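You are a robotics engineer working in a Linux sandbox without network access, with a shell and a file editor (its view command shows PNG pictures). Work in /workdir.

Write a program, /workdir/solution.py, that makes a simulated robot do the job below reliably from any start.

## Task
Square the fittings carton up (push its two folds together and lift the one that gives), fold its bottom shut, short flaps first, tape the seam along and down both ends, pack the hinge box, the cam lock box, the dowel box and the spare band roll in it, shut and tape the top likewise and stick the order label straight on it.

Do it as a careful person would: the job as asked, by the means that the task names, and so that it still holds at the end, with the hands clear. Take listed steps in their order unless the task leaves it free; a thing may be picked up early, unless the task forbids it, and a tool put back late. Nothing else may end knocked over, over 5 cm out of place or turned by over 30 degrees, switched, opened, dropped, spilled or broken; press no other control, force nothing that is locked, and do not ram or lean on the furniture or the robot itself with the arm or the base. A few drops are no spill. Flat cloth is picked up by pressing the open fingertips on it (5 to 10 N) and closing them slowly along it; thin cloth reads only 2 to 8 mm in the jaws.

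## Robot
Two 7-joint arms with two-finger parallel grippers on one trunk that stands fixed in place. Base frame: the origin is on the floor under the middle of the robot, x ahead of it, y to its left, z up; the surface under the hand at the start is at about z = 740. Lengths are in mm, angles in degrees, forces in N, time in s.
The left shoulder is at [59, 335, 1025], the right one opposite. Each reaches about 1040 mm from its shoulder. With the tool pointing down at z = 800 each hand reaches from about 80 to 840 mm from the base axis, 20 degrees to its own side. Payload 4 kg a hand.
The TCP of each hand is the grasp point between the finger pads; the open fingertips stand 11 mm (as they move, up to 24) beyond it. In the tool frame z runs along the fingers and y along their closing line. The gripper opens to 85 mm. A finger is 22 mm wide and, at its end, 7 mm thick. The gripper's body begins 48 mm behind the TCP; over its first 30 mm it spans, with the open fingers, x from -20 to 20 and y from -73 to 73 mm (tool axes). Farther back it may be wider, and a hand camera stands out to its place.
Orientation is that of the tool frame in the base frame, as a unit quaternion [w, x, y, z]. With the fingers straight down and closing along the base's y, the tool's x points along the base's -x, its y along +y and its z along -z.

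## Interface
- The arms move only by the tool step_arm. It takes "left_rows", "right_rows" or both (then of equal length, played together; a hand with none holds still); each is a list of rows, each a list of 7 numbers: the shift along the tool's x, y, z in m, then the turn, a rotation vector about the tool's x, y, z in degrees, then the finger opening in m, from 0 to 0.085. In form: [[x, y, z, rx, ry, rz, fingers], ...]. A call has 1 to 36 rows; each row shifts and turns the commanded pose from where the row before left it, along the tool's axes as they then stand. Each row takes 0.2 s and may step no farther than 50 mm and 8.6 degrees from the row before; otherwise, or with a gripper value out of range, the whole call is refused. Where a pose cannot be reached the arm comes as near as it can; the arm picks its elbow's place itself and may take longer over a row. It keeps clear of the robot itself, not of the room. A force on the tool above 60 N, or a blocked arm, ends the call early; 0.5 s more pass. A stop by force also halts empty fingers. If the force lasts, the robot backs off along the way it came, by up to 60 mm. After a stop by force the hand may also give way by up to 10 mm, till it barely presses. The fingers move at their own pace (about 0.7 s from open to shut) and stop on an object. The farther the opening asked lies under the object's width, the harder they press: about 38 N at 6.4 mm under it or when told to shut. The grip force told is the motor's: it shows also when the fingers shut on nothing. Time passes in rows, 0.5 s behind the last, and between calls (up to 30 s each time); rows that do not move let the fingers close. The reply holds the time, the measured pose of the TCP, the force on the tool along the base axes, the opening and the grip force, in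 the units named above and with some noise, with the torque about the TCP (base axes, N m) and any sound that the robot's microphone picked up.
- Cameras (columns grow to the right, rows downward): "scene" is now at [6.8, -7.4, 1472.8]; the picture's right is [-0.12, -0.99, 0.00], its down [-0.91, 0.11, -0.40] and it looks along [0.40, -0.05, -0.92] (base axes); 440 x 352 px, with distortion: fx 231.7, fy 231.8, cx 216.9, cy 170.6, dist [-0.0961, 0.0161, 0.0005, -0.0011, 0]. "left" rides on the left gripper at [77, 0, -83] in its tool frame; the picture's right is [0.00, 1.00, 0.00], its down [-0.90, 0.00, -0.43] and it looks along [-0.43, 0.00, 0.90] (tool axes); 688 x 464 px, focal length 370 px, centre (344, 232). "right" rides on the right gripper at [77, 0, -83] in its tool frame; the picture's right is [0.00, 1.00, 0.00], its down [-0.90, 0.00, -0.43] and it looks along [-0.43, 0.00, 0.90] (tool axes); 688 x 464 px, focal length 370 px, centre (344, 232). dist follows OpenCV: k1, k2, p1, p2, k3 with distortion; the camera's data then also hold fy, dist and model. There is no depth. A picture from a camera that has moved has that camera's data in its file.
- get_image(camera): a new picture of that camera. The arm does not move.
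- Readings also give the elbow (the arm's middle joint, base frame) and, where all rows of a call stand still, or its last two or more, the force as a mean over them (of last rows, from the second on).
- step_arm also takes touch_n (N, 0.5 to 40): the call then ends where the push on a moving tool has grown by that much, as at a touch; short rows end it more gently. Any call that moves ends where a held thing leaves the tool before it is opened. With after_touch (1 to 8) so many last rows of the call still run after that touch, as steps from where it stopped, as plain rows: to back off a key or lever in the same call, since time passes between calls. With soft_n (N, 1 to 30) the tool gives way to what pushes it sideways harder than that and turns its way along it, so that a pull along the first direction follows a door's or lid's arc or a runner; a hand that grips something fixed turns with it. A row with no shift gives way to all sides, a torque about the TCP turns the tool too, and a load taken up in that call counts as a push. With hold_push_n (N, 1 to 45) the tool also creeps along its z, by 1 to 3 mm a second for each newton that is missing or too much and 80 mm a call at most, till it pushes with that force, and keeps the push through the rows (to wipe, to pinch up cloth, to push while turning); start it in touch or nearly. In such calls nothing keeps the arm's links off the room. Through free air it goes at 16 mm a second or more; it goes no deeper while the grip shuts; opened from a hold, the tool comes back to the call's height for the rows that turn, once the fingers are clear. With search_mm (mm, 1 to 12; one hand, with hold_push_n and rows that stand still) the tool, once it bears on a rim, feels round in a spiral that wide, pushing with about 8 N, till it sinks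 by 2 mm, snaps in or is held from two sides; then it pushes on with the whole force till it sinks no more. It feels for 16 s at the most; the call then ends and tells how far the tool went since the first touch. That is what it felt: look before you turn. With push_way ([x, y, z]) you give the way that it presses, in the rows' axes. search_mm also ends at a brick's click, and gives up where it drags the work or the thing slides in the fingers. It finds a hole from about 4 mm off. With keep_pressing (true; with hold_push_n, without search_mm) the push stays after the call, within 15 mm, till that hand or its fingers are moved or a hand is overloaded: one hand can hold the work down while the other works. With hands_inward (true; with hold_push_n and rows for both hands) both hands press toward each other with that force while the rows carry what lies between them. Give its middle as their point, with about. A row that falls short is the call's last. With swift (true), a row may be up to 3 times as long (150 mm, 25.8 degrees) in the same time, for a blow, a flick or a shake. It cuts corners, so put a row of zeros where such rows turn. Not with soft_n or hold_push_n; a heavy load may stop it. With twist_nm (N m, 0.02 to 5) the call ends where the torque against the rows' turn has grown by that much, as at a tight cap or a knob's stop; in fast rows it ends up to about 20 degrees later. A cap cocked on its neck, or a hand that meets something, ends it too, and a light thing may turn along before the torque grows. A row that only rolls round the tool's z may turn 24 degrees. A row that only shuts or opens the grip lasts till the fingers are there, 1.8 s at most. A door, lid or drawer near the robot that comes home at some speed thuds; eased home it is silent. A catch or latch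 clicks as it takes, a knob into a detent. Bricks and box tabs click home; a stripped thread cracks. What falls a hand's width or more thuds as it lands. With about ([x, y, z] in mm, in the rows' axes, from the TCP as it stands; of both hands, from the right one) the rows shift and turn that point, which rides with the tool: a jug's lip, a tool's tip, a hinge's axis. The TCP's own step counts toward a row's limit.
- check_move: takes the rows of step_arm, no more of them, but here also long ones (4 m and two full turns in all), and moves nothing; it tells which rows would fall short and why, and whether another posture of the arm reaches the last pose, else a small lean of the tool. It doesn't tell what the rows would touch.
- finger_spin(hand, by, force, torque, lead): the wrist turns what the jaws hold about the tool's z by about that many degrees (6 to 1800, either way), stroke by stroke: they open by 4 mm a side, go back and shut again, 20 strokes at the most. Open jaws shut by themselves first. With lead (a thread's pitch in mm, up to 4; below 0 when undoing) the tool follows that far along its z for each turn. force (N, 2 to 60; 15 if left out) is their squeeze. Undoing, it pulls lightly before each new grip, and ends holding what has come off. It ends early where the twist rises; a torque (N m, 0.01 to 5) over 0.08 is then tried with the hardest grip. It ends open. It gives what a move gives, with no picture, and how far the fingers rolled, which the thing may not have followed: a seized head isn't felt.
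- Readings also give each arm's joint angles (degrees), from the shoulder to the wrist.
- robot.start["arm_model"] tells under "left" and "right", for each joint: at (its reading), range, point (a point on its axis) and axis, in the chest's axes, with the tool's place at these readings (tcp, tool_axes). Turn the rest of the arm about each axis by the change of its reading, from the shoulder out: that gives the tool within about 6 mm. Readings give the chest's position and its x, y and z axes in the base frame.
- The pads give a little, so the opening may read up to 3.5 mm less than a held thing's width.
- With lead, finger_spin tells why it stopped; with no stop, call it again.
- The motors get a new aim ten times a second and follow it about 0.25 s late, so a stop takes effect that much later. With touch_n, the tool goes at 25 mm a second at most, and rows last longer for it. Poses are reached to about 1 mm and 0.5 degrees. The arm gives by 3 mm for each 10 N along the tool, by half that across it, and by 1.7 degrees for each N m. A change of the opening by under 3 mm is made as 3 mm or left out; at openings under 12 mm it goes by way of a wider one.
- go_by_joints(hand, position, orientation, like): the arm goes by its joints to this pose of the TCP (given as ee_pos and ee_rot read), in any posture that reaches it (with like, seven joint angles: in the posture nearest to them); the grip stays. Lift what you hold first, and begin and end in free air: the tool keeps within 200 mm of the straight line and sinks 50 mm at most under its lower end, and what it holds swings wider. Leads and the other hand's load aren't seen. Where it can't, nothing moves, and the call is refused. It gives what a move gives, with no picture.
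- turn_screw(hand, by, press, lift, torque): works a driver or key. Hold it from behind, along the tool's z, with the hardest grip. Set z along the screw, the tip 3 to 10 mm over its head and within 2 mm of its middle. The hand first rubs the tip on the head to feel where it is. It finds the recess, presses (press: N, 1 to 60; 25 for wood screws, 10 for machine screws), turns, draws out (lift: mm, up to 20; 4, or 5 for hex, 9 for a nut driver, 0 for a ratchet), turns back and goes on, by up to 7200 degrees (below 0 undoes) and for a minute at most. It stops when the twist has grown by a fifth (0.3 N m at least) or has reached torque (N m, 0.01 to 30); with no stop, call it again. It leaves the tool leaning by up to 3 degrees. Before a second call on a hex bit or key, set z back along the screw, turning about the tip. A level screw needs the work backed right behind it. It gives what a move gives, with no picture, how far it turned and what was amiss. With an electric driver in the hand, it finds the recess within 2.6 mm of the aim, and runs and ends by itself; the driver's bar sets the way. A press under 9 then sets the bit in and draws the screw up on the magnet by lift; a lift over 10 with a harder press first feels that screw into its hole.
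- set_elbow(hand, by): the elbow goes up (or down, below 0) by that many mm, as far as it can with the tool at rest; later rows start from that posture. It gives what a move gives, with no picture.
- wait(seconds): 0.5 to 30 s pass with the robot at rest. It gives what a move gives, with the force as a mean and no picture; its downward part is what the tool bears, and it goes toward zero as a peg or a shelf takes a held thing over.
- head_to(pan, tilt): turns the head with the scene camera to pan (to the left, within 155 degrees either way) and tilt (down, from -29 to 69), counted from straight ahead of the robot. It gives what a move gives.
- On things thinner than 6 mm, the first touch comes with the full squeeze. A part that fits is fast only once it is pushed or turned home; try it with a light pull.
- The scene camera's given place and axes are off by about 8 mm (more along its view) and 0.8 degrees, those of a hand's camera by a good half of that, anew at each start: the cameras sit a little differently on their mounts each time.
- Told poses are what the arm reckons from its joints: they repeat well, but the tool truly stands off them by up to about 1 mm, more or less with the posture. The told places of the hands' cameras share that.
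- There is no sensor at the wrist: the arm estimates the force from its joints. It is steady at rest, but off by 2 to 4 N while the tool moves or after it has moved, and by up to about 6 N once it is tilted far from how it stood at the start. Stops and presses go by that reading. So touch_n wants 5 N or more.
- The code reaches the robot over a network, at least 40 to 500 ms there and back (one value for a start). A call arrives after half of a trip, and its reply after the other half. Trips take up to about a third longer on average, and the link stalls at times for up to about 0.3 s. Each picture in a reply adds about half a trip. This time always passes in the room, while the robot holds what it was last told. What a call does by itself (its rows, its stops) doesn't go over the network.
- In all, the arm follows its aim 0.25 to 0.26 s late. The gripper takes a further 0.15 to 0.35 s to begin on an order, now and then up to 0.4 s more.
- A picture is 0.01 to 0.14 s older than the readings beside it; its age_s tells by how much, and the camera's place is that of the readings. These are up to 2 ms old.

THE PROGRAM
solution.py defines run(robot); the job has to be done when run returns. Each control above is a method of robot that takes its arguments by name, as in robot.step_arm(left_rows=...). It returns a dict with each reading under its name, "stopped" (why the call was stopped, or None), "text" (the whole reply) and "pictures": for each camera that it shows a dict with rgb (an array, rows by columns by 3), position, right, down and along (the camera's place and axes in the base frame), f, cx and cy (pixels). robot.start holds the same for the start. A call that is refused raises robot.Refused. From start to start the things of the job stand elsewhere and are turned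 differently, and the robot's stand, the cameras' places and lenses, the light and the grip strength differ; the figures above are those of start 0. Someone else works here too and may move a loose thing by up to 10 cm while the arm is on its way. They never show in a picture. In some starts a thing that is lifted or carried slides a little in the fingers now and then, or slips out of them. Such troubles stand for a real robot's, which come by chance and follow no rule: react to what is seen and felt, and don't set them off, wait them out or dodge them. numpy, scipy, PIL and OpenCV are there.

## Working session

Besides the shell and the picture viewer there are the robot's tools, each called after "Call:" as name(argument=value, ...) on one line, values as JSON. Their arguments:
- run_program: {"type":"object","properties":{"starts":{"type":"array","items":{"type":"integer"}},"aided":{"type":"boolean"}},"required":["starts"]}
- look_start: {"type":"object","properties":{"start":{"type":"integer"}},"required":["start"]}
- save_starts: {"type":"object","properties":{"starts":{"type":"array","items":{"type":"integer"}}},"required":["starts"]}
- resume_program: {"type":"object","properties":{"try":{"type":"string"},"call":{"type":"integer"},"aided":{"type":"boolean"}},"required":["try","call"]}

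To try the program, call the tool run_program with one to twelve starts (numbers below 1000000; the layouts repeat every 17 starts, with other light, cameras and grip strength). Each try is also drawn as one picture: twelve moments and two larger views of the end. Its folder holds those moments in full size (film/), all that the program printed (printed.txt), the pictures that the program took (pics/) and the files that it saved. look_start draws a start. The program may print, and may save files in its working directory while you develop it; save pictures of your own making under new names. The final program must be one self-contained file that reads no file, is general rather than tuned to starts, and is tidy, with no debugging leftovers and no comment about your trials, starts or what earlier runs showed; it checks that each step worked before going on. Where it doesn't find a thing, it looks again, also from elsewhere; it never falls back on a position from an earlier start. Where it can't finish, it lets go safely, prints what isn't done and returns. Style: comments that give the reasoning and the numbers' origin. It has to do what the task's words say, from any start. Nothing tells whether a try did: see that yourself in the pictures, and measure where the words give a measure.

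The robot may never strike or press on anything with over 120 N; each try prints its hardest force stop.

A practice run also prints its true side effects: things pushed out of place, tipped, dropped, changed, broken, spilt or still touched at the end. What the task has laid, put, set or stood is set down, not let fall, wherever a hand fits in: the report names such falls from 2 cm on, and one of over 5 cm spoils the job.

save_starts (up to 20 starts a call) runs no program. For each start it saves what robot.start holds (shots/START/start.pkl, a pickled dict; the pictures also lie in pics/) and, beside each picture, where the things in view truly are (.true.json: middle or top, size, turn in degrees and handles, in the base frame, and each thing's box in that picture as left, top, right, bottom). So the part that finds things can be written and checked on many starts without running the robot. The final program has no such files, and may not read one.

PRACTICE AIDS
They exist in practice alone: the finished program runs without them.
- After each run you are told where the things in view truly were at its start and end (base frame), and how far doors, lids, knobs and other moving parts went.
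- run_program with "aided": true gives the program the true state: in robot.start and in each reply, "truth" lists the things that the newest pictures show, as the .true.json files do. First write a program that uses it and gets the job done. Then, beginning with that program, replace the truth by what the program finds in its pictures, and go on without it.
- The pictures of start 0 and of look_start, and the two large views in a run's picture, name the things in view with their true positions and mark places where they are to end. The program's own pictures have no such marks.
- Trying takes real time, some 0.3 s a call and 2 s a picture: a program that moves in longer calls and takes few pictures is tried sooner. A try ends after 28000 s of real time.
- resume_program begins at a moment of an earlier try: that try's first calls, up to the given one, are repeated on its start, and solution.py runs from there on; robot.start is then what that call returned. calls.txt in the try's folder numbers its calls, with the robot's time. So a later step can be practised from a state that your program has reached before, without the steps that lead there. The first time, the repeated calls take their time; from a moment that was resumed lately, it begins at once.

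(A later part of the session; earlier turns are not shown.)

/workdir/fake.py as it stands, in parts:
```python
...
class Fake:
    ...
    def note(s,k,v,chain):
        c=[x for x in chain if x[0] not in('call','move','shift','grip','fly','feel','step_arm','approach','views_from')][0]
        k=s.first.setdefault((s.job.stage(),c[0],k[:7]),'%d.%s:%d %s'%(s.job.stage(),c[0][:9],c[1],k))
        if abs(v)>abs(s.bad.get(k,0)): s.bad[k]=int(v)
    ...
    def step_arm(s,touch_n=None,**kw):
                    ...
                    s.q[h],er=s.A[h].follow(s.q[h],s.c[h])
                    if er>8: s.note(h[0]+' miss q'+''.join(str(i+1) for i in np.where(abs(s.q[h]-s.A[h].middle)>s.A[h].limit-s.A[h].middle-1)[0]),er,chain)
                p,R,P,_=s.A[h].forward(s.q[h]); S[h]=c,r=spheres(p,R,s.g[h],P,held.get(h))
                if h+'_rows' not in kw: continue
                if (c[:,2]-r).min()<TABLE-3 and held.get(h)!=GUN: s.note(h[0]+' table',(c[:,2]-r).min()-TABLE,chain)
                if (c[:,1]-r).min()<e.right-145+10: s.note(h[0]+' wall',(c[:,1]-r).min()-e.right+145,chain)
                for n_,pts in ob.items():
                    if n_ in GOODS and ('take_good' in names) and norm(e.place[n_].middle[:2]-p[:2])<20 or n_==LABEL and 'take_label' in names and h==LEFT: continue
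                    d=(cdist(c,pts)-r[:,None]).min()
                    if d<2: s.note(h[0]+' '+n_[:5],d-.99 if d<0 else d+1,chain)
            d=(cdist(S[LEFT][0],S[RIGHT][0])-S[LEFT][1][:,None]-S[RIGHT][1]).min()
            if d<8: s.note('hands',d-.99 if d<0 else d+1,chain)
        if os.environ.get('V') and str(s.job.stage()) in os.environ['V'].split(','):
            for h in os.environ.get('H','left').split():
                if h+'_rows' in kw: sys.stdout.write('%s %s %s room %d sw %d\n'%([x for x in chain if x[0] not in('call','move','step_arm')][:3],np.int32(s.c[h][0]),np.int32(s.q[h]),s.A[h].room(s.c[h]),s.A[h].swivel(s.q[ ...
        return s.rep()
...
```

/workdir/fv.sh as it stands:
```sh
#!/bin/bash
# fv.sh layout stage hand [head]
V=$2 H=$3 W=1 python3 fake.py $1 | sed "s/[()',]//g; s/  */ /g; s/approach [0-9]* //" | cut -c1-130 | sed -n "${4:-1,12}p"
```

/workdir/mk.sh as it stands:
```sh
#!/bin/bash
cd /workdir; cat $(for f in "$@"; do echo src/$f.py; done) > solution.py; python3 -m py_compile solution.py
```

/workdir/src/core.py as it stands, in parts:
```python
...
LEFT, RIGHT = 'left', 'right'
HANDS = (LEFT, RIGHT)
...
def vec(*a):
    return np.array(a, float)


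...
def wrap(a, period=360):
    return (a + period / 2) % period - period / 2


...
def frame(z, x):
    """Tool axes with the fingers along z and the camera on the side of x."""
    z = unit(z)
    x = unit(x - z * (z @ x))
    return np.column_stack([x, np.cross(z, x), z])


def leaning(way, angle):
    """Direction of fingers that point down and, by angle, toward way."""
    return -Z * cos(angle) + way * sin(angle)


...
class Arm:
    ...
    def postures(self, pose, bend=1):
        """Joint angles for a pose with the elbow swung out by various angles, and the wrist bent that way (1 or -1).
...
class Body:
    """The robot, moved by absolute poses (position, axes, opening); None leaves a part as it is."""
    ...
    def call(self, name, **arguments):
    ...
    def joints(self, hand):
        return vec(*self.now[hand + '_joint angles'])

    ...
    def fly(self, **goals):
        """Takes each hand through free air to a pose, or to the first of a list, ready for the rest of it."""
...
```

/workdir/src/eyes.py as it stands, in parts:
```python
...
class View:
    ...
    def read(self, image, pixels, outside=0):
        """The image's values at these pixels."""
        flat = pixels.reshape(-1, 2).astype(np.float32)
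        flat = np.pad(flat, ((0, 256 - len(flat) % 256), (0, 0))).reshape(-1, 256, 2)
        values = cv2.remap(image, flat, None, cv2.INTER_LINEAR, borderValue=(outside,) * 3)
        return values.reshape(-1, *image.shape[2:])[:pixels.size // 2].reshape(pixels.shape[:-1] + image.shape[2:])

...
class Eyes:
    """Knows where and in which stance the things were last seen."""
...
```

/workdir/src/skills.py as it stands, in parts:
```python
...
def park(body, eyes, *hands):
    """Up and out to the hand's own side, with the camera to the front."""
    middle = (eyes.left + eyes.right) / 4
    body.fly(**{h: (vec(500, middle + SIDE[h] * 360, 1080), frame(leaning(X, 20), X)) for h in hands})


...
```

```bash
cd /workdir && python3 - <<'E'
s=open('fake.py').read()
s=s.replace("""                    d=(cdist(c,pts)-r[:,None]).min()
                    if d<2: s.note(h[0]+' '+n_[:5],""","""                    D=(cdist(c,pts)-r[:,None]).min(1); d=D.min()
                    if d<2: s.note(h[0]+' '+n_[:5]+'#%d'%D.argmin(),""")
open('fake.py','w').write(s)
E
sed -n '108p;195,197p;200p;325p;353p;410p;412p;555p' src/skills.py | cut -c1-130; W=330 python3 fake.py 1 11; echo L3; ./fv.sh 3 6 right 1,6; echo L11; ./fv.sh 11 8 right 1,6;echo L8; ./fv.sh 8 4 left 1,9; echo L12; ./fv.sh 12 4 left 1,4;  echo L15; ./fv.sh 15 7 left 11,30 | grep -B1 555
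```

```text
    body.shift(left=28 * u, right=-28 * u, mm=3, rest=2)
    plan = Carry(body, approach(body, eyes, CARTON, hover, *HANDS, SCENE), end, by_ends, flip)
    first, last = slice(1), slice(-1, None)
    body.feel(**plan.poses(22, first))
    body.move(mm=15, deg=5, rest=2, **plan.poses(-7, slice(1, None)))
    box = approach(body, eyes, CARTON, hover, *HANDS, SCENE)
    body.fly(right=body.arm[RIGHT].within_reach(handle_pose(home, 300)))
    body.move(right=way((-150, 60, 20)))
    body.shift(left=60 * Z + 80 * box.w)
            body.move(left=[(*pose(0, 0, 72), 0), pose(-25, -17, 68)], mm=8, deg=5)
1 a(618,180) s(594,180|-15) cam(446,408) D(0,0,-47) t1028 j22 n325 cpu8 :: 0.square_up:108 r tape #4 -4; 1.carry:197 l dowel#10 -4; 3.carry:197 l carto#0 2; 8.carry:197 l carto#0 -1
11 a(637,100) s(613,140|-20) dow(489,344) t976 j19 n306 cpu7 :: 3.carry:197 l carto#2 -3; 8.carry:200 r miss q 149
L3
[fly 402 carry 195] [ 600 -141 1002] [ 2 27 0 89 138 -54 114] room 205 sw 0
[feel 350 carry 197 flip 160] [ 577 -113 828] [-33 83 -64 132 175 56 150] room 35 sw 68
[feel 350 carry 197 flip 160] [ 576 -113 823] [-35 88 -68 132 175 58 157] room 34 sw 75
[carry 198 flip 160] [576 -84 823] [-30 89 -68 131 173 62 156] room 40 sw 76
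[carry 200 flip 160] [607 -84 814] [ -2 104 -143 43 94 114 175] room 49 sw 144
[carry 202 flip 160] [ 607 -113 814] [ -5 104 -143 44 94 116 175] room 52 sw 144
L11
[fly 402 carry 195] [634 -81 994] [ -26 65 -93 80 -121 -61 39] room 171 sw 79
[feel 350 carry 197 swing 215] [632 -53 820] [ -2 48 -24 103 -107 10 14] room 187 sw 19
[feel 350 carry 197 swing 215] [632 -53 815] [ 0 48 -21 104 -110 12 17] room 186 sw 16
[carry 198 swing 215 long_flaps 169] [632 -24 815] [ 4 49 -19 102 -114 12 18] room 194 sw 15
[carry 200 swing 215 long_flaps 169] [703 30 815] [ -3 94 -105 43 -112 -73 107] room 50 sw 106
[carry 202 swing 215 long_flaps 169] [723 9 815] [ -3 94 -106 36 -113 -76 112] room 35 sw 106
L8
[fly 402 hold_shut 325] [ 534 113 1052] [-15 41 -79 79 47 81 145] room 162 sw 52
[hold_shut 326 tape 177] [534 113 992] [-16 44 -77 87 51 73 140] room 195 sw 51
[hold_shut 327 tape 177] [534 113 922] [-15 48 -72 94 56 65 135] room 227 sw 51
[shift 354 tape_seam 395 tape 179] [534 113 972] [-15 45 -75 89 52 71 139] room 205 sw 51
[shift 354 tape_seam 396 tape 179] [576 203 972] [-27 48 -77 86 53 72 151] room 195 sw 55
[fly 402 tape_seam 397 tape 179] [640 153 969] [-16 70 -65 38 14 96 94] room 36 sw 62
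[tape_seam 398 tape 179] [633 139 944] [-17 70 -65 43 14 91 93] room 47 sw 62
[tape_seam 399 tape 179] [633 139 924] [-17 72 -65 45 15 89 94] room 51 sw 62
[shift 354 tape_seam 411 tape 179] [633 139 964] [-16 69 -65 41 13 93 92] room 43 sw 62
L12
[fly 402 hold_shut 325] [ 429 -80 1052] [ 70 31 29 66 175 -79 -59] room 107 sw -17
[hold_shut 326 tape 177] [429 -80 992] [ 70 33 29 74 174 -69 -59] room 136 sw -17
[hold_shut 327 tape 177] [429 -80 922] [ 70 37 28 81 173 -59 -60] room 165 sw -17
[shift 354 tape_seam 395 tape 179] [429 -80 972] [ 70 34 28 76 174 -66 -60] room 145 sw -17
L15
[put_good 552 pack 206] [643 67 818] [ 18 51 -15 71 21 50 49] room 126 sw 13
[put_good 555 pack 206] [604 67 814] [ 16 67 -21 39 11 90 61] room 33 sw 21
--
[put_good 552 pack 206] [643 -34 818] [ 33 57 -2 56 8 58 -128] room 75 sw 3
[put_good 555 pack 206] [605 -35 814] [ 30 87 -7 2 -1 116 -122] room -11 sw 36
```

```bash
cd /workdir && cat > src/e4.py <<'E'


def run(robot):
    b = Body(robot); e = Eyes(b)
    park(b, e, *HANDS)
    def go(q):
        p, R = b.pose(LEFT); t = b.now['time_s']
        try:
            r = b.call('go_by_joints', hand=LEFT, position=p.tolist(), like=[float(x) for x in q], orientation=np.roll(Rotation.from_matrix(R).as_quat(), 1).tolist())
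            print(np.int32(q), '->', np.int32(b.joints(LEFT)), 'dt %.1f' % (b.now['time_s'] - t), r['stopped'], r['text'][:90].replace('\n', '/'))
        except Trouble as x: print(np.int32(q), x)
        b.aim[LEFT] = (*b.pose(LEFT), 85)
    flip = lambda q: wrap(q * (1, 1, 1, 1, 1, -1, 1) + (0, 0, 0, 0, 180, 0, 180))
    for pose in ((vec(500, 360, 1080), frame(leaning(X, 20), X)), (vec(580, 200, 1100), frame(leaning(-Y, 33), Y)), (vec(580, 100, 1100), frame(-Z, X))):
        b.fly(left=pose)
        q = list(b.arm[LEFT].postures(b.pose(LEFT)))[3]
        go(q); go(flip(q)); go(q)
    go(wrap(q * (1, -1, 1, 1, 1, 1, 1) + (180, 0, 180, 0, 0, 0, 0))); go(q)
E
./mk.sh core eyes skills e4
```

```text
(no output)
```

Call:
run_program(starts=[10])

```text
start 10: the program ran to its end; ended at 120 s after 17 calls; force stops 0; side effects: none; picture: runs/044_start10/film.png
truly, at the start (base frame, mm): fittings carton middle [565.0, 115.0, 742.0], turned -90.0 degrees; hinge box middle [520.0, 476.0, 757.0], turned -166.0 degrees; fittings carton inside top [523.0, 115.0, 818.0], turned -90.0 degrees; cam lock box middle [757.0, 216.0, 755.0], turned 80.0 degrees; dowel box middle [703.0, 437.0, 756.0], turned 179.0 degrees; spare band roll middle [425.0, 279.0, 751.0], turned -145.0 degrees; order label middle [602.0, -400.0, 815.0], turned -90.0 degrees; fittings carton back bottom flap middle [479.0, -35.0, 751.0], turned to 0.0 degrees (shut 90.0, open 0.0); fittings carton back wall middle [565.0, -35.0, 751.0], turned to 178.0 degrees (shut 90.0, open 0.0); fittings carton left bottom flap middle [483.0, 150.0, 748.0], turned to 0.0 degrees (shut 90.0, open 0.0); red tape gun middle [588.0, -245.0, 769.0], turned 0.0 degrees; fittings carton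 back top flap middle [651.0, -35.0, 751.0], turned to 0.0 degrees (shut 90.0, open 0.0); fittings carton left wall middle [565.0, 150.0, 748.0], turned to 2.0 degrees (shut 90.0, open 0.0); fittings carton front bottom flap middle [479.0, 115.0, 742.0], turned to 0.0 degrees (shut 90.0, open 0.0); fittings carton left top flap middle [647.0, 150.0, 748.0], turned to 0.0 degrees (shut 90.0, open 0.0); fittings carton front top flap middle [651.0, 115.0, 742.0], turned to 0.0 degrees (shut 90.0, open 0.0)
truly, at the end (base frame, mm): fittings carton middle [565.0, 115.0, 742.0], turned -90.0 degrees; hinge box middle [520.0, 476.0, 757.0], turned -166.0 degrees; fittings carton inside top [523.0, 115.0, 818.0], turned -90.0 degrees; cam lock box middle [757.0, 216.0, 755.0], turned 80.0 degrees; dowel box middle [703.0, 437.0, 756.0], turned 179.0 degrees; spare band roll middle [425.0, 279.0, 751.0], turned -145.0 degrees; order label middle [602.0, -400.0, 815.0], turned -90.0 degrees; order label dispenser middle [652.0, -400.0, 777.0], turned -90.0 degrees; red tape gun middle [588.0, -245.0, 769.0], turned 0.0 degrees; fittings carton left wall middle [565.0, 150.0, 748.0], turned to 2.0 degrees (shut 90.0, open 0.0); fittings carton left top flap middle [647.0, 150.0, 748.0], turned to 0.0 degrees (shut 90.0, open 0.0); fittings carton front top flap middle [651.0, 115.0, 742.0], turned to 0.0 degrees (shut 90.0, open 0.0); fittings carton left bottom flap middle [483.0, 150.0, 748.0], turned to 0.0 degrees (shut 90.0, open 0.0); fittings carton front bottom flap middle [479.0, 115.0, 742.0], turned to 0.0 degrees (shut 90.0, open 0.0); fittings carton back wall middle [565.0, -35.0, 751.0], turned to 178.0 degrees (shut 90.0, open 0.0); fittings carton back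 top flap middle [651.0, -35.0, 751.0], turned to 0.0 degrees (shut 90.0, open 0.0)
truly, parts that move: fittings carton back bottom flap turns from 90 (shut) to 0 (open) degrees: 0 at the start, 0 to 0 on the way, 0 at the end; fittings carton back wall turns from 90 (shut) to 0 (open) degrees: 178 at the start, 178 to 178 on the way, 178 at the end; fittings carton left bottom flap turns from 90 (shut) to 0 (open) degrees: 0 at the start, 0 to 0 on the way, 0 at the end; fittings carton back top flap turns from 90 (shut) to 0 (open) degrees: 0 at the start, 0 to 0 on the way, 0 at the end; fittings carton left wall turns from 90 (shut) to 0 (open) degrees: 2 at the start, 2 to 2 on the way, 2 at the end; fittings carton front bottom flap turns from 90 (shut) to 0 (open) degrees: 0 at the start, 0 to 0 on the way, 0 at the end; fittings carton left top flap turns from 90 (shut) to 0 (open) degrees: 0 at the start, 0 to 0 on the way, 0 at the end; fittings carton front top flap turns from 90 (shut) to 0 (open) degrees: 0 at the start, 0 to 0 on the way, 0 at the end
[-67  28 -93  97  38  67 -31] -> [-68  26 -91  98  36  65 -29] dt 1.5 None time_s: 20.1/left_ee_pos: [499.6, 359.7, 1080.6]/left_ee_rot: [0.0, 0.985, 0.003, 0.175]/l
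[ -67   28  -93   97 -141  -67  148] -> [ -67   29  -95   98 -139  -68  146] dt 12.2 None time_s: 32.3/left_ee_pos: [499.9, 359.9, 1080.9]/left_ee_rot: [0.0, 0.984, 0.005, 0.176]/l
[-67  28 -93  97  38  67 -31] -> [-68  26 -91  97  36  65 -29] dt 12.2 None time_s: 44.5/left_ee_pos: [499.8, 360.3, 1081.7]/left_ee_rot: [0.001, 0.985, 0.006, 0.174]
[ -31   40  -59   65    2   80 -107] -> [ -31   39  -57   65    1   80 -105] dt 1.1 None time_s: 49.9/left_ee_pos: [579.5, 199.3, 1099.2]/left_ee_rot: [0.202, 0.679, 0.677, -0.198
[ -31   40  -59   65 -177  -80   72] -> [ -34   45  -71   65 -167  -80   65] dt 15.0 None time_s: 64.9/left_ee_pos: [579.7, 199.1, 1099.1]/left_ee_rot: [0.204, 0.678, 0.678, -0.198
[ -31   40  -59   65    2   80 -107] -> [ -30   38  -54   65    0   80 -104] dt 14.6 None time_s: 79.5/left_ee_pos: [579.8, 199.2, 1099.3]/left_ee_rot: [0.202, 0.679, 0.678, -0.197
[  7  44 -51  41  33 103 -39] -> [  8  43 -48  41  32 103 -39] dt 1.4 None time_s: 85.2/left_ee_pos: [579.8, 100.2, 1100.6]/left_ee_rot: [0.003, 1.0, 0.002, 0.0]/lef
[   7   44  -51   41 -146 -103  140] -> [   7   44  -53   41 -144 -104  139] dt 18.5 None time_s: 103.7/left_ee_pos: [579.4, 99.7, 1100.7]/left_ee_rot: [0.003, 1.0, 0.002, 0.001]/l
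[  7  44 -51  41  33 103 -39] -> [  8  43 -47  41  31 103 -38] dt 15.1 None time_s: 118.8/left_ee_pos: [579.7, 100.1, 1100.6]/left_ee_rot: [0.004, 1.0, 0.002, 0.0]/le
[-172  -44  128   41   33  103  -39] the robot refused go_by_joints: it found no way there; nothing moved
[  7  44 -51  41  33 103 -39] -> [  8  43 -47  41  31 103 -38] dt 1.1 None time_s: 119.9/left_ee_pos: [579.6, 100.0, 1100.6]/left_ee_rot: [0.004, 1.0, 0.002, 0.0]/le
```

```bash
cd /workdir; ls; wc -l src/*.py; cat mk.sh; cat src/core.py
```

```text
__pycache__
cs.py
dev
fake.py
feas.py
feas2.py
fit.py
fit2.py
fv.sh
kin.py
lab.py
last.sh
lay.py
lg.sh
m.py
mk.sh
pics
runs
see.sh
shots
solution.py
src
src_old
start0
summ.py
summ2.py
t1.py
t2.py
t3.py
t4.py
t5.py
tables.json
ut.py
v
vt.py
  405 src/core.py
   41 src/dbg.py
   18 src/e1.py
   21 src/e2.py
   20 src/e3.py
   18 src/e4.py
  459 src/eyes.py
  276 src/job.py
   38 src/job0.py
   33 src/plan.py
  650 src/skills.py
 1979 total
#!/bin/bash
cd /workdir; cat $(for f in "$@"; do echo src/$f.py; done) > solution.py; python3 -m py_compile solution.py
import math
import re

import cv2
import numpy as np
from scipy.optimize import least_squares, minimize
from scipy.spatial.distance import cdist
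from scipy.spatial.transform import Rotation

LEFT, RIGHT = 'left', 'right'
HANDS = (LEFT, RIGHT)
SIDE = {LEFT: 1, RIGHT: -1}
X, Y, Z = np.eye(3)
TABLE = 740.0


class Trouble(Exception):
    """A step did not work out."""


class Slipped(Trouble):
    """What a hand carried has left its fingers."""


class Refusal(Trouble):
    """The robot would not make a move."""


def expect(good, what):
    if not good:
        raise Trouble(what)


# ---------------------------------------------------------------- geometry

def vec(*a):
    return np.array(a, float)


def norm(v):
    return float(np.linalg.norm(v))


def unit(v):
    return np.asarray(v, float) / norm(v)


def sin(a):
    return math.sin(math.radians(a))


def cos(a):
    return math.cos(math.radians(a))


def wrap(a, period=360):
    return (a + period / 2) % period - period / 2


def heading(yaw):
    return vec(cos(yaw), sin(yaw), 0)


def yaw_of(v):
    return math.degrees(math.atan2(v[1], v[0]))


def turned(axis, angle):
    return Rotation.from_rotvec(unit(axis) * math.radians(angle)).as_matrix()


def rotvec(R):
    return Rotation.from_matrix(R).as_rotvec()


def matrix(rv):
    return Rotation.from_rotvec(rv).as_matrix()


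def skew(vectors):
    """The matrices of the cross products with these vectors."""
    return np.tensordot(vectors, [[[0, 0, 0], [0, 0, -1], [0, 1, 0]], [[0, 0, 1], [0, 0, 0], [-1, 0, 0]],
                                  [[0, -1, 0], [1, 0, 0], [0, 0, 0]]], 1)


def frame(z, x):
    """Tool axes with the fingers along z and the camera on the side of x."""
    z = unit(z)
    x = unit(x - z * (z @ x))
    return np.column_stack([x, np.cross(z, x), z])


def leaning(way, angle):
    """Direction of fingers that point down and, by angle, toward way."""
    return -Z * cos(angle) + way * sin(angle)


def tip_length(opening):
    """How far the fingertips stand beyond the TCP; they swing on an arc."""
    return float(np.interp(opening, [0, 20, 40, 60, 85], [23, 23.5, 21.8, 18, 10.3]))


def by_tip(point, R, opening=0):
    """The pose that has the middle between the fingertips at point."""
    return point - R[:, 2] * tip_length(opening), R, opening


def shifted(pose, by):
    return (pose[0] + by,) + tuple(pose[1:])


def despite(slide, pose):
    """The pose that brings a thing which has slid in the fingers to where it would be at pose."""
    R = pose[1] @ turned(Y, -slide[2])
    return (pose[0] - R @ (slide[0], 0, slide[1]), R) + tuple(pose[2:])


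class Place:
    """A thing's middle and yaw; u runs along it and w across, to the left of u."""

    def __init__(self, x, y, z, yaw):
        self.middle, self.yaw = vec(x, y, z), yaw
        self.u, self.w = heading(yaw), heading(yaw + 90)

    def at(self, u=0, w=0, z=0):
        return self.middle + u * self.u + w * self.w + z * Z

    def put(self, points):
        """From the thing's own axes into the robot's."""
        return self.middle + points @ np.array([self.u, self.w, Z])

    def near(self, other, mm, deg):
        return norm((other.middle - self.middle)[:2]) < mm and abs(wrap(other.yaw - self.yaw, 180)) < deg

    def but(self, z=None, yaw=None):
        return Place(*self.middle[:2], self.middle[2] if z is None else z, self.yaw if yaw is None else yaw)

    def toward(self, other, f):
        return Place(*self.middle + f * (other.middle - self.middle), self.yaw + f * (other.yaw - self.yaw))

    def facing(self, yaw):
        """The same place of a symmetric thing, with u as near to yaw as can be."""
        return self.but(yaw=yaw + wrap(self.yaw - yaw, 180))


# ---------------------------------------------------------------- the arms

UPPER_ARM, FOREARM, WRIST = 421.0, 315.0, 308.0     # by the arm model; the last is from the wrist's bend to the TCP
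END_MARGIN = vec(20, 15, 20, 6, 20, 12, 20)         # degrees that each joint should stay off its ends
NEAR, FAR = 250, 730    # wrist to shoulder, with the elbow at the ends of its range


class Arm:
    """Kinematics from the robot's own arm model, to choose poses that it can follow."""

    def __init__(self, model, chest):
        self.q0 = vec(*model['at'])
        self.limit, self.middle = np.max(model['range'], 1), np.mean(model['range'], 1)
        self.points = np.array(model['point']) + chest
        self.axes = np.array([unit(a) for a in model['axis']])
        self.cross = skew(self.axes)
        self.tcp = vec(*model['tcp']) + chest
        self.tool = matrix(rotvec(np.array(model['tool_axes']).T))
        self.shoulder = self.points[1]
        self.wall = -700        # y of the wall on the right

    def forward(self, q):
        R, t, points, axes = np.eye(3), np.zeros(3), [], []
        for p, a, K, d in zip(self.points, self.axes, self.cross, np.radians(q - self.q0)):
            points.append(R @ p + t)
            axes.append(R @ a)
            R = R @ (np.eye(3) + math.sin(d) * K + (1 - math.cos(d)) * K @ K)
            t = points[-1] - R @ p
        return R @ self.tcp + t, R @ self.tool, np.array(points), np.array(axes)

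    def _jacobian(self, q):
        p, R, points, axes = self.forward(q)
        return p, R, np.vstack([np.einsum('ijk,ik->ji', skew(axes), p - points) / 300, axes.T])

    def follow(self, q, pose):
        """The joints at pose and the miss in mm, if the arm goes there from q by the least joint motion, as it does."""
        for _ in range(12):
            p, R, J = self._jacobian(q)
            miss = np.r_[(pose[0] - p) / 300, rotvec(pose[1] @ R.T)]
            if norm(miss) < .005:
                break
            dq = J.T @ np.linalg.solve(J @ J.T + 1e-4 * np.eye(6), miss * min(1, .25 / norm(miss)))
            q = np.clip(q + np.degrees(dq), -self.limit + 2 * self.middle, self.limit)
        return q, 300 * norm(miss)

    def swivel(self, q):
        """How far the elbow is swung outward from straight up, about the line from shoulder to wrist."""
        points = self.forward(q)[2]
        line = unit(points[5] - points[1])
        up = unit(Z - line * line[2])
        elbow = points[3] - points[1]
        return math.degrees(math.atan2(elbow @ np.cross(up, line) * np.sign(self.shoulder[1]), elbow @ up))

    def postures(self, pose, bend=1):
        """Joint angles for a pose with the elbow swung out by various angles, and the wrist bent that way (1 or -1).

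        They are worked out for an arm without its small offsets, which stands straight up at zero, and then refined."""
        out = pose[0] - WRIST * pose[1][:, 2] - self.shoulder
        line, d = unit(out), np.clip(norm(out), NEAR, FAR)
        up = unit(Z - line * line[2])
        along = (d * d + UPPER_ARM ** 2 - FOREARM ** 2) / (2 * d)
        _, upright, _, axes = self.forward(np.zeros(7))
        for swivel in (0, 15, 28, 40, 52, 65, 80):
            aside = cos(swivel) * up + sin(swivel) * np.cross(up, line) * np.sign(self.shoulder[1])
            elbow = along * line + math.sqrt(UPPER_ARM ** 2 - along ** 2) * aside
            upper, fore = frame(elbow, line), frame(d * line - elbow, -elbow)
            a, b, c = Rotation.from_matrix(fore.T @ pose[1] @ upright.T).as_euler('ZYZ', True)
            q = vec(*Rotation.from_matrix(upper).as_euler('ZYZ', True), math.degrees(math.acos(upper[:, 2] @ fore[:, 2])),
                    a + 90 - 90 * bend, bend * b, c + 90 - 90 * bend)
            q, miss = self.follow(wrap(q) * np.sign(axes.sum(1)), pose)
            if miss < 2 and (abs(q - self.middle) < self.limit - self.middle - 3).all():
                yield q

    def least_strain(self, poses):
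        return min((self.strain(q, poses) for bend in (1, -1) for q in list(self.postures(poses[0], bend))[1::2]), default=999)

    def strain(self, q, poses):
        """How badly the arm follows the poses from q: misses, joints near their ends, the elbow near the wall,
        inward or low, and the upper arm so upright that the shoulder may go over."""
        worst = 0
        for pose in poses:
            q, miss = self.follow(q, pose)
            ends = np.maximum(0, abs(q - self.middle) - (self.limit - self.middle - END_MARGIN))
            swivel = self.swivel(q)
            wall = max(0, self.wall + 90 - self.forward(q)[2][:, 1].min())
            worst = max(worst, max(0, miss - 2) + (ends ** 2).sum() / 15 + (wall / 8) ** 2
                        + (max(0, 5 - swivel) / 10) ** 2 + (max(0, swivel - 50) / 20) ** 2
                        + (np.clip(16 - q[1], 0, 22) / 3.5) ** 2)
        return worst

    def room(self, *poses):
        """The least margin of the poses in mm: to the wrist's reach, and at 4 mm a degree to the end of its bend."""
        margins = []
        for p, R, *_ in poses:
            out = p - WRIST * R[:, 2] - self.shoulder
            d = np.clip(norm(out), NEAR, FAR)
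            elbow = math.acos((FOREARM ** 2 + d * d - UPPER_ARM ** 2) / (2 * FOREARM * d))
            bend = math.degrees(math.acos(unit(out) @ R[:, 2]) - .8 * elbow)
            margins += [FAR - norm(out), norm(out) - NEAR - 20, 4 * (self.limit[5] - bend)]
        return min(margins)

    def within_reach(self, pose):
        """The pose, shifted toward or away from the shoulder as far as it needs."""
        out = unit(pose[0] - WRIST * pose[1][:, 2] - self.shoulder)
        tries = [shifted(pose, d * out) for d in (0, -15, 15, -30, 30, -50, 50, -75, 75, -100, 100, -130)]
        return max(tries, key=lambda t: min(self.room(t), 15))


class Body:
    """The robot, moved by absolute poses (position, axes, opening); None leaves a part as it is."""

    def __init__(self, robot):
        self.robot, self.now = robot, dict(robot.start)
        chest = vec(*self.now['chest position'])
        self.arm = {h: Arm(self.now['arm_model'][h], chest) for h in HANDS}
        self.aim = {h: (*self.pose(h), min(85, self.opening(h))) for h in HANDS}
        self.carrying = {}      # hand: name of the thing
        self.heard = ''

    def call(self, name, **arguments):
        try:
            reply = getattr(self.robot, name)(**arguments)
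        except self.robot.Refused as refusal:
            raise Refusal(f'the robot refused {name}: {refusal}')
        self.now.update(reply)
        self.heard += ' '.join(re.findall('heard:(.*)', reply['text']))
        stop = reply.get('stopped') or ''
        if stop:    # any stop sets the aims of both hands to where they are
            self.aim = {h: (*self.pose(h), self.aim[h][2]) for h in HANDS}
        for h in self.carrying:
            if 'left the tool' in stop and h + ' hand' in stop:
                raise Slipped(f'the {self.carrying.pop(h)} slipped out of the fingers')
        return reply

    def pose(self, hand):
        w, x, y, z = self.now[hand + '_ee_rot']
        return vec(*self.now[hand + '_ee_pos']), Rotation.from_quat([x, y, z, w]).as_matrix()

    def opening(self, hand):
        return self.now[hand + '_opening']

    def joints(self, hand):
        return vec(*self.now[hand + '_joint angles'])

    def force(self, hand):
        return vec(*self.now[hand + '_wrist_force'])

    def lag(self, hand):
        """How far the tool is held off its aim: about 0.7 mm per newton, and less noisy than the force."""
        return self.pose(hand)[0] - self.aim[hand][0]

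    def wait(self, seconds):
        self.call('wait', seconds=seconds)

    def _rows(self, ways, mm, deg):
        """Cuts ways of equal length into steps of at most mm and deg."""
        rows, last = [], dict(self.aim)
        for goals in zip(*ways.values()):
            legs, n = {}, 1
            for h, goal in zip(ways, goals):
                new = tuple(a if b is None else b for a, b in zip(last[h], (*goal, None, None)))
                shift, turn = new[0] - last[h][0], rotvec(last[h][1].T @ new[1])
                n = max(n, math.ceil(max(norm(shift) / mm, math.degrees(norm(turn)) / deg) - 1e-6))
                legs[h], last[h] = (last[h], shift, turn, new[2]), new
            rows += [{h: (old[0] + shift * k / n, old[1] @ matrix(turn * k / n), opening)
                      for h, (old, shift, turn, opening) in legs.items()} for k in range(1, n + 1)]
        return rows

    def move(self, mm=40, deg=7, rest=1, touch=None, **ways):
        """Moves the named hands together through a pose or a list of poses each.

        Returns whether it ended at a touch."""
        ways = {h: way if isinstance(way, list) else [way] for h, way in ways.items()}
        rows = self._rows(ways, mm, deg)
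        rows += rows[-1:] * rest
        stops = 0
        while rows:
            before, batch = dict(self.aim), {h + '_rows': [] for h in rows[0]}
            for row in rows[:36]:
                for h, (p, R, opening) in row.items():
                    p0, R0, _ = self.aim[h]
                    step = [*R0.T @ (p - p0) / 1000, *np.degrees(rotvec(R0.T @ R)), opening / 1000]
                    batch[h + '_rows'].append([float(v) for v in step])
                    self.aim[h] = row[h]
            stop = self.call('step_arm', **batch, **({'touch_n': touch} if touch else {}))['stopped']
            if not stop:
                rows = rows[36:]
                continue
            if touch and 'as much as was asked' in stop:
                return True
            expect('left the tool' in stop and stops < 4, stop)
            # Two fingertips that only rested on card count as a grip too: go on from there.
            stops += 1
            done = re.search(r'row (\d+)', stop)
            rows = [{**before, **row} for row in rows[min(int(done[1]) if done else len(rows), len(rows), 36) - 1:]]
            rows = self._rows({h: [rows[0][h]] for h in HANDS}, mm, deg) + rows[1:]
        for h in ways:
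            if norm(self.lag(h)) > 24:
                self.aim[h] = (*self.pose(h), self.aim[h][2])
                raise Trouble(f'the {h} hand did not get where it was sent')
        return False

    def feel(self, **ways):
        """Moves slowly where nothing should be, and stops at a push of 12 N, well over the reading's drift."""
        expect(not self.move(mm=5, deg=3, touch=12, **ways), 'something is in the way')

    def shift(self, opening=None, mm=40, rest=1, **shifts):
        ways = {h: (self.aim[h][0] + by, None, opening) for h, by in shifts.items()}
        return self.move(mm=mm, rest=rest, **ways)

    def grip(self, hand, opening):
        self.move(rest=3, **{hand: (None, None, opening)})

    def route(self, hand, goal):
        """The strain and the poses of a way to goal through free air, rolling the way round that suits the wrist."""
        arm, (p0, R0, _) = self.arm[hand], self.aim[hand]
        axis = np.cross(R0[:, 2], goal[1][:, 2])
        tilt = axis / (norm(axis) + 1e-9) * math.atan2(norm(axis), R0[:, 2] @ goal[1][:, 2])
        roll = yaw_of(((matrix(tilt) @ R0).T @ goal[1])[:, 0])
        routes = []
        for r in (roll, roll - math.copysign(360, roll)):
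            way = [arm.within_reach((p0 + f * (goal[0] - p0), matrix(f * tilt) @ R0 @ turned(Z, f * r), *goal[2:]))
                   for f in np.arange(1, 8) / 8] + [goal]
            routes.append((arm.strain(self.joints(hand), way) + abs(r) / 100, way))
            if routes[0][0] < 4:
                break
        return min(routes, key=lambda route: route[0])

    def settle(self, hand, poses):
        """In free air: swings the elbow to where the arm follows these poses best, if that gains anything."""
        arm, q = self.arm[hand], self.joints(hand)
        now = arm.strain(q, poses)
        if now < 2:
            return
        # A change of the wrist's bend swings the tool aside, and a long roll swings what it holds.
        bends = (1, -1) if abs(q[5]) < 20 else (np.sign(q[5]),)
        others = [other for bend in bends for other in arm.postures(self.pose(hand), bend)
                  if abs(other - q)[4] < 200 and (hand not in self.carrying or abs(other - q).max() < 100)]
        strain, best = min(((arm.strain(other, poses) + norm(other - q) / 100, other) for other in others),
                           key=lambda option: option[0], default=(now, q))
        if strain < now - 1:
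            p, R, _ = self.aim[hand]
            try:
                self.call('go_by_joints', hand=hand, position=p.tolist(), like=best.tolist(),
                          orientation=np.roll(Rotation.from_matrix(R).as_quat(), 1).tolist())
            except Refusal:
                pass        # the arm then finds a posture as it goes

    def fly(self, **goals):
        """Takes each hand through free air to a pose, or to the first of a list, ready for the rest of it."""
        goals = {h: goal if isinstance(goal, list) else [goal] for h, goal in goals.items()}
        ways = {}
        for h, poses in goals.items():
            strain, ways[h] = self.route(h, poses[0])
            if strain > 12:
                self.settle(h, ways[h])
        self.move(mm=48, deg=8.4, rest=2, **ways)
        for h, poses in goals.items():
            self.settle(h, poses)
            self.aim[h] = (*self.pose(h), self.aim[h][2])       # relative rows add up small errors
```

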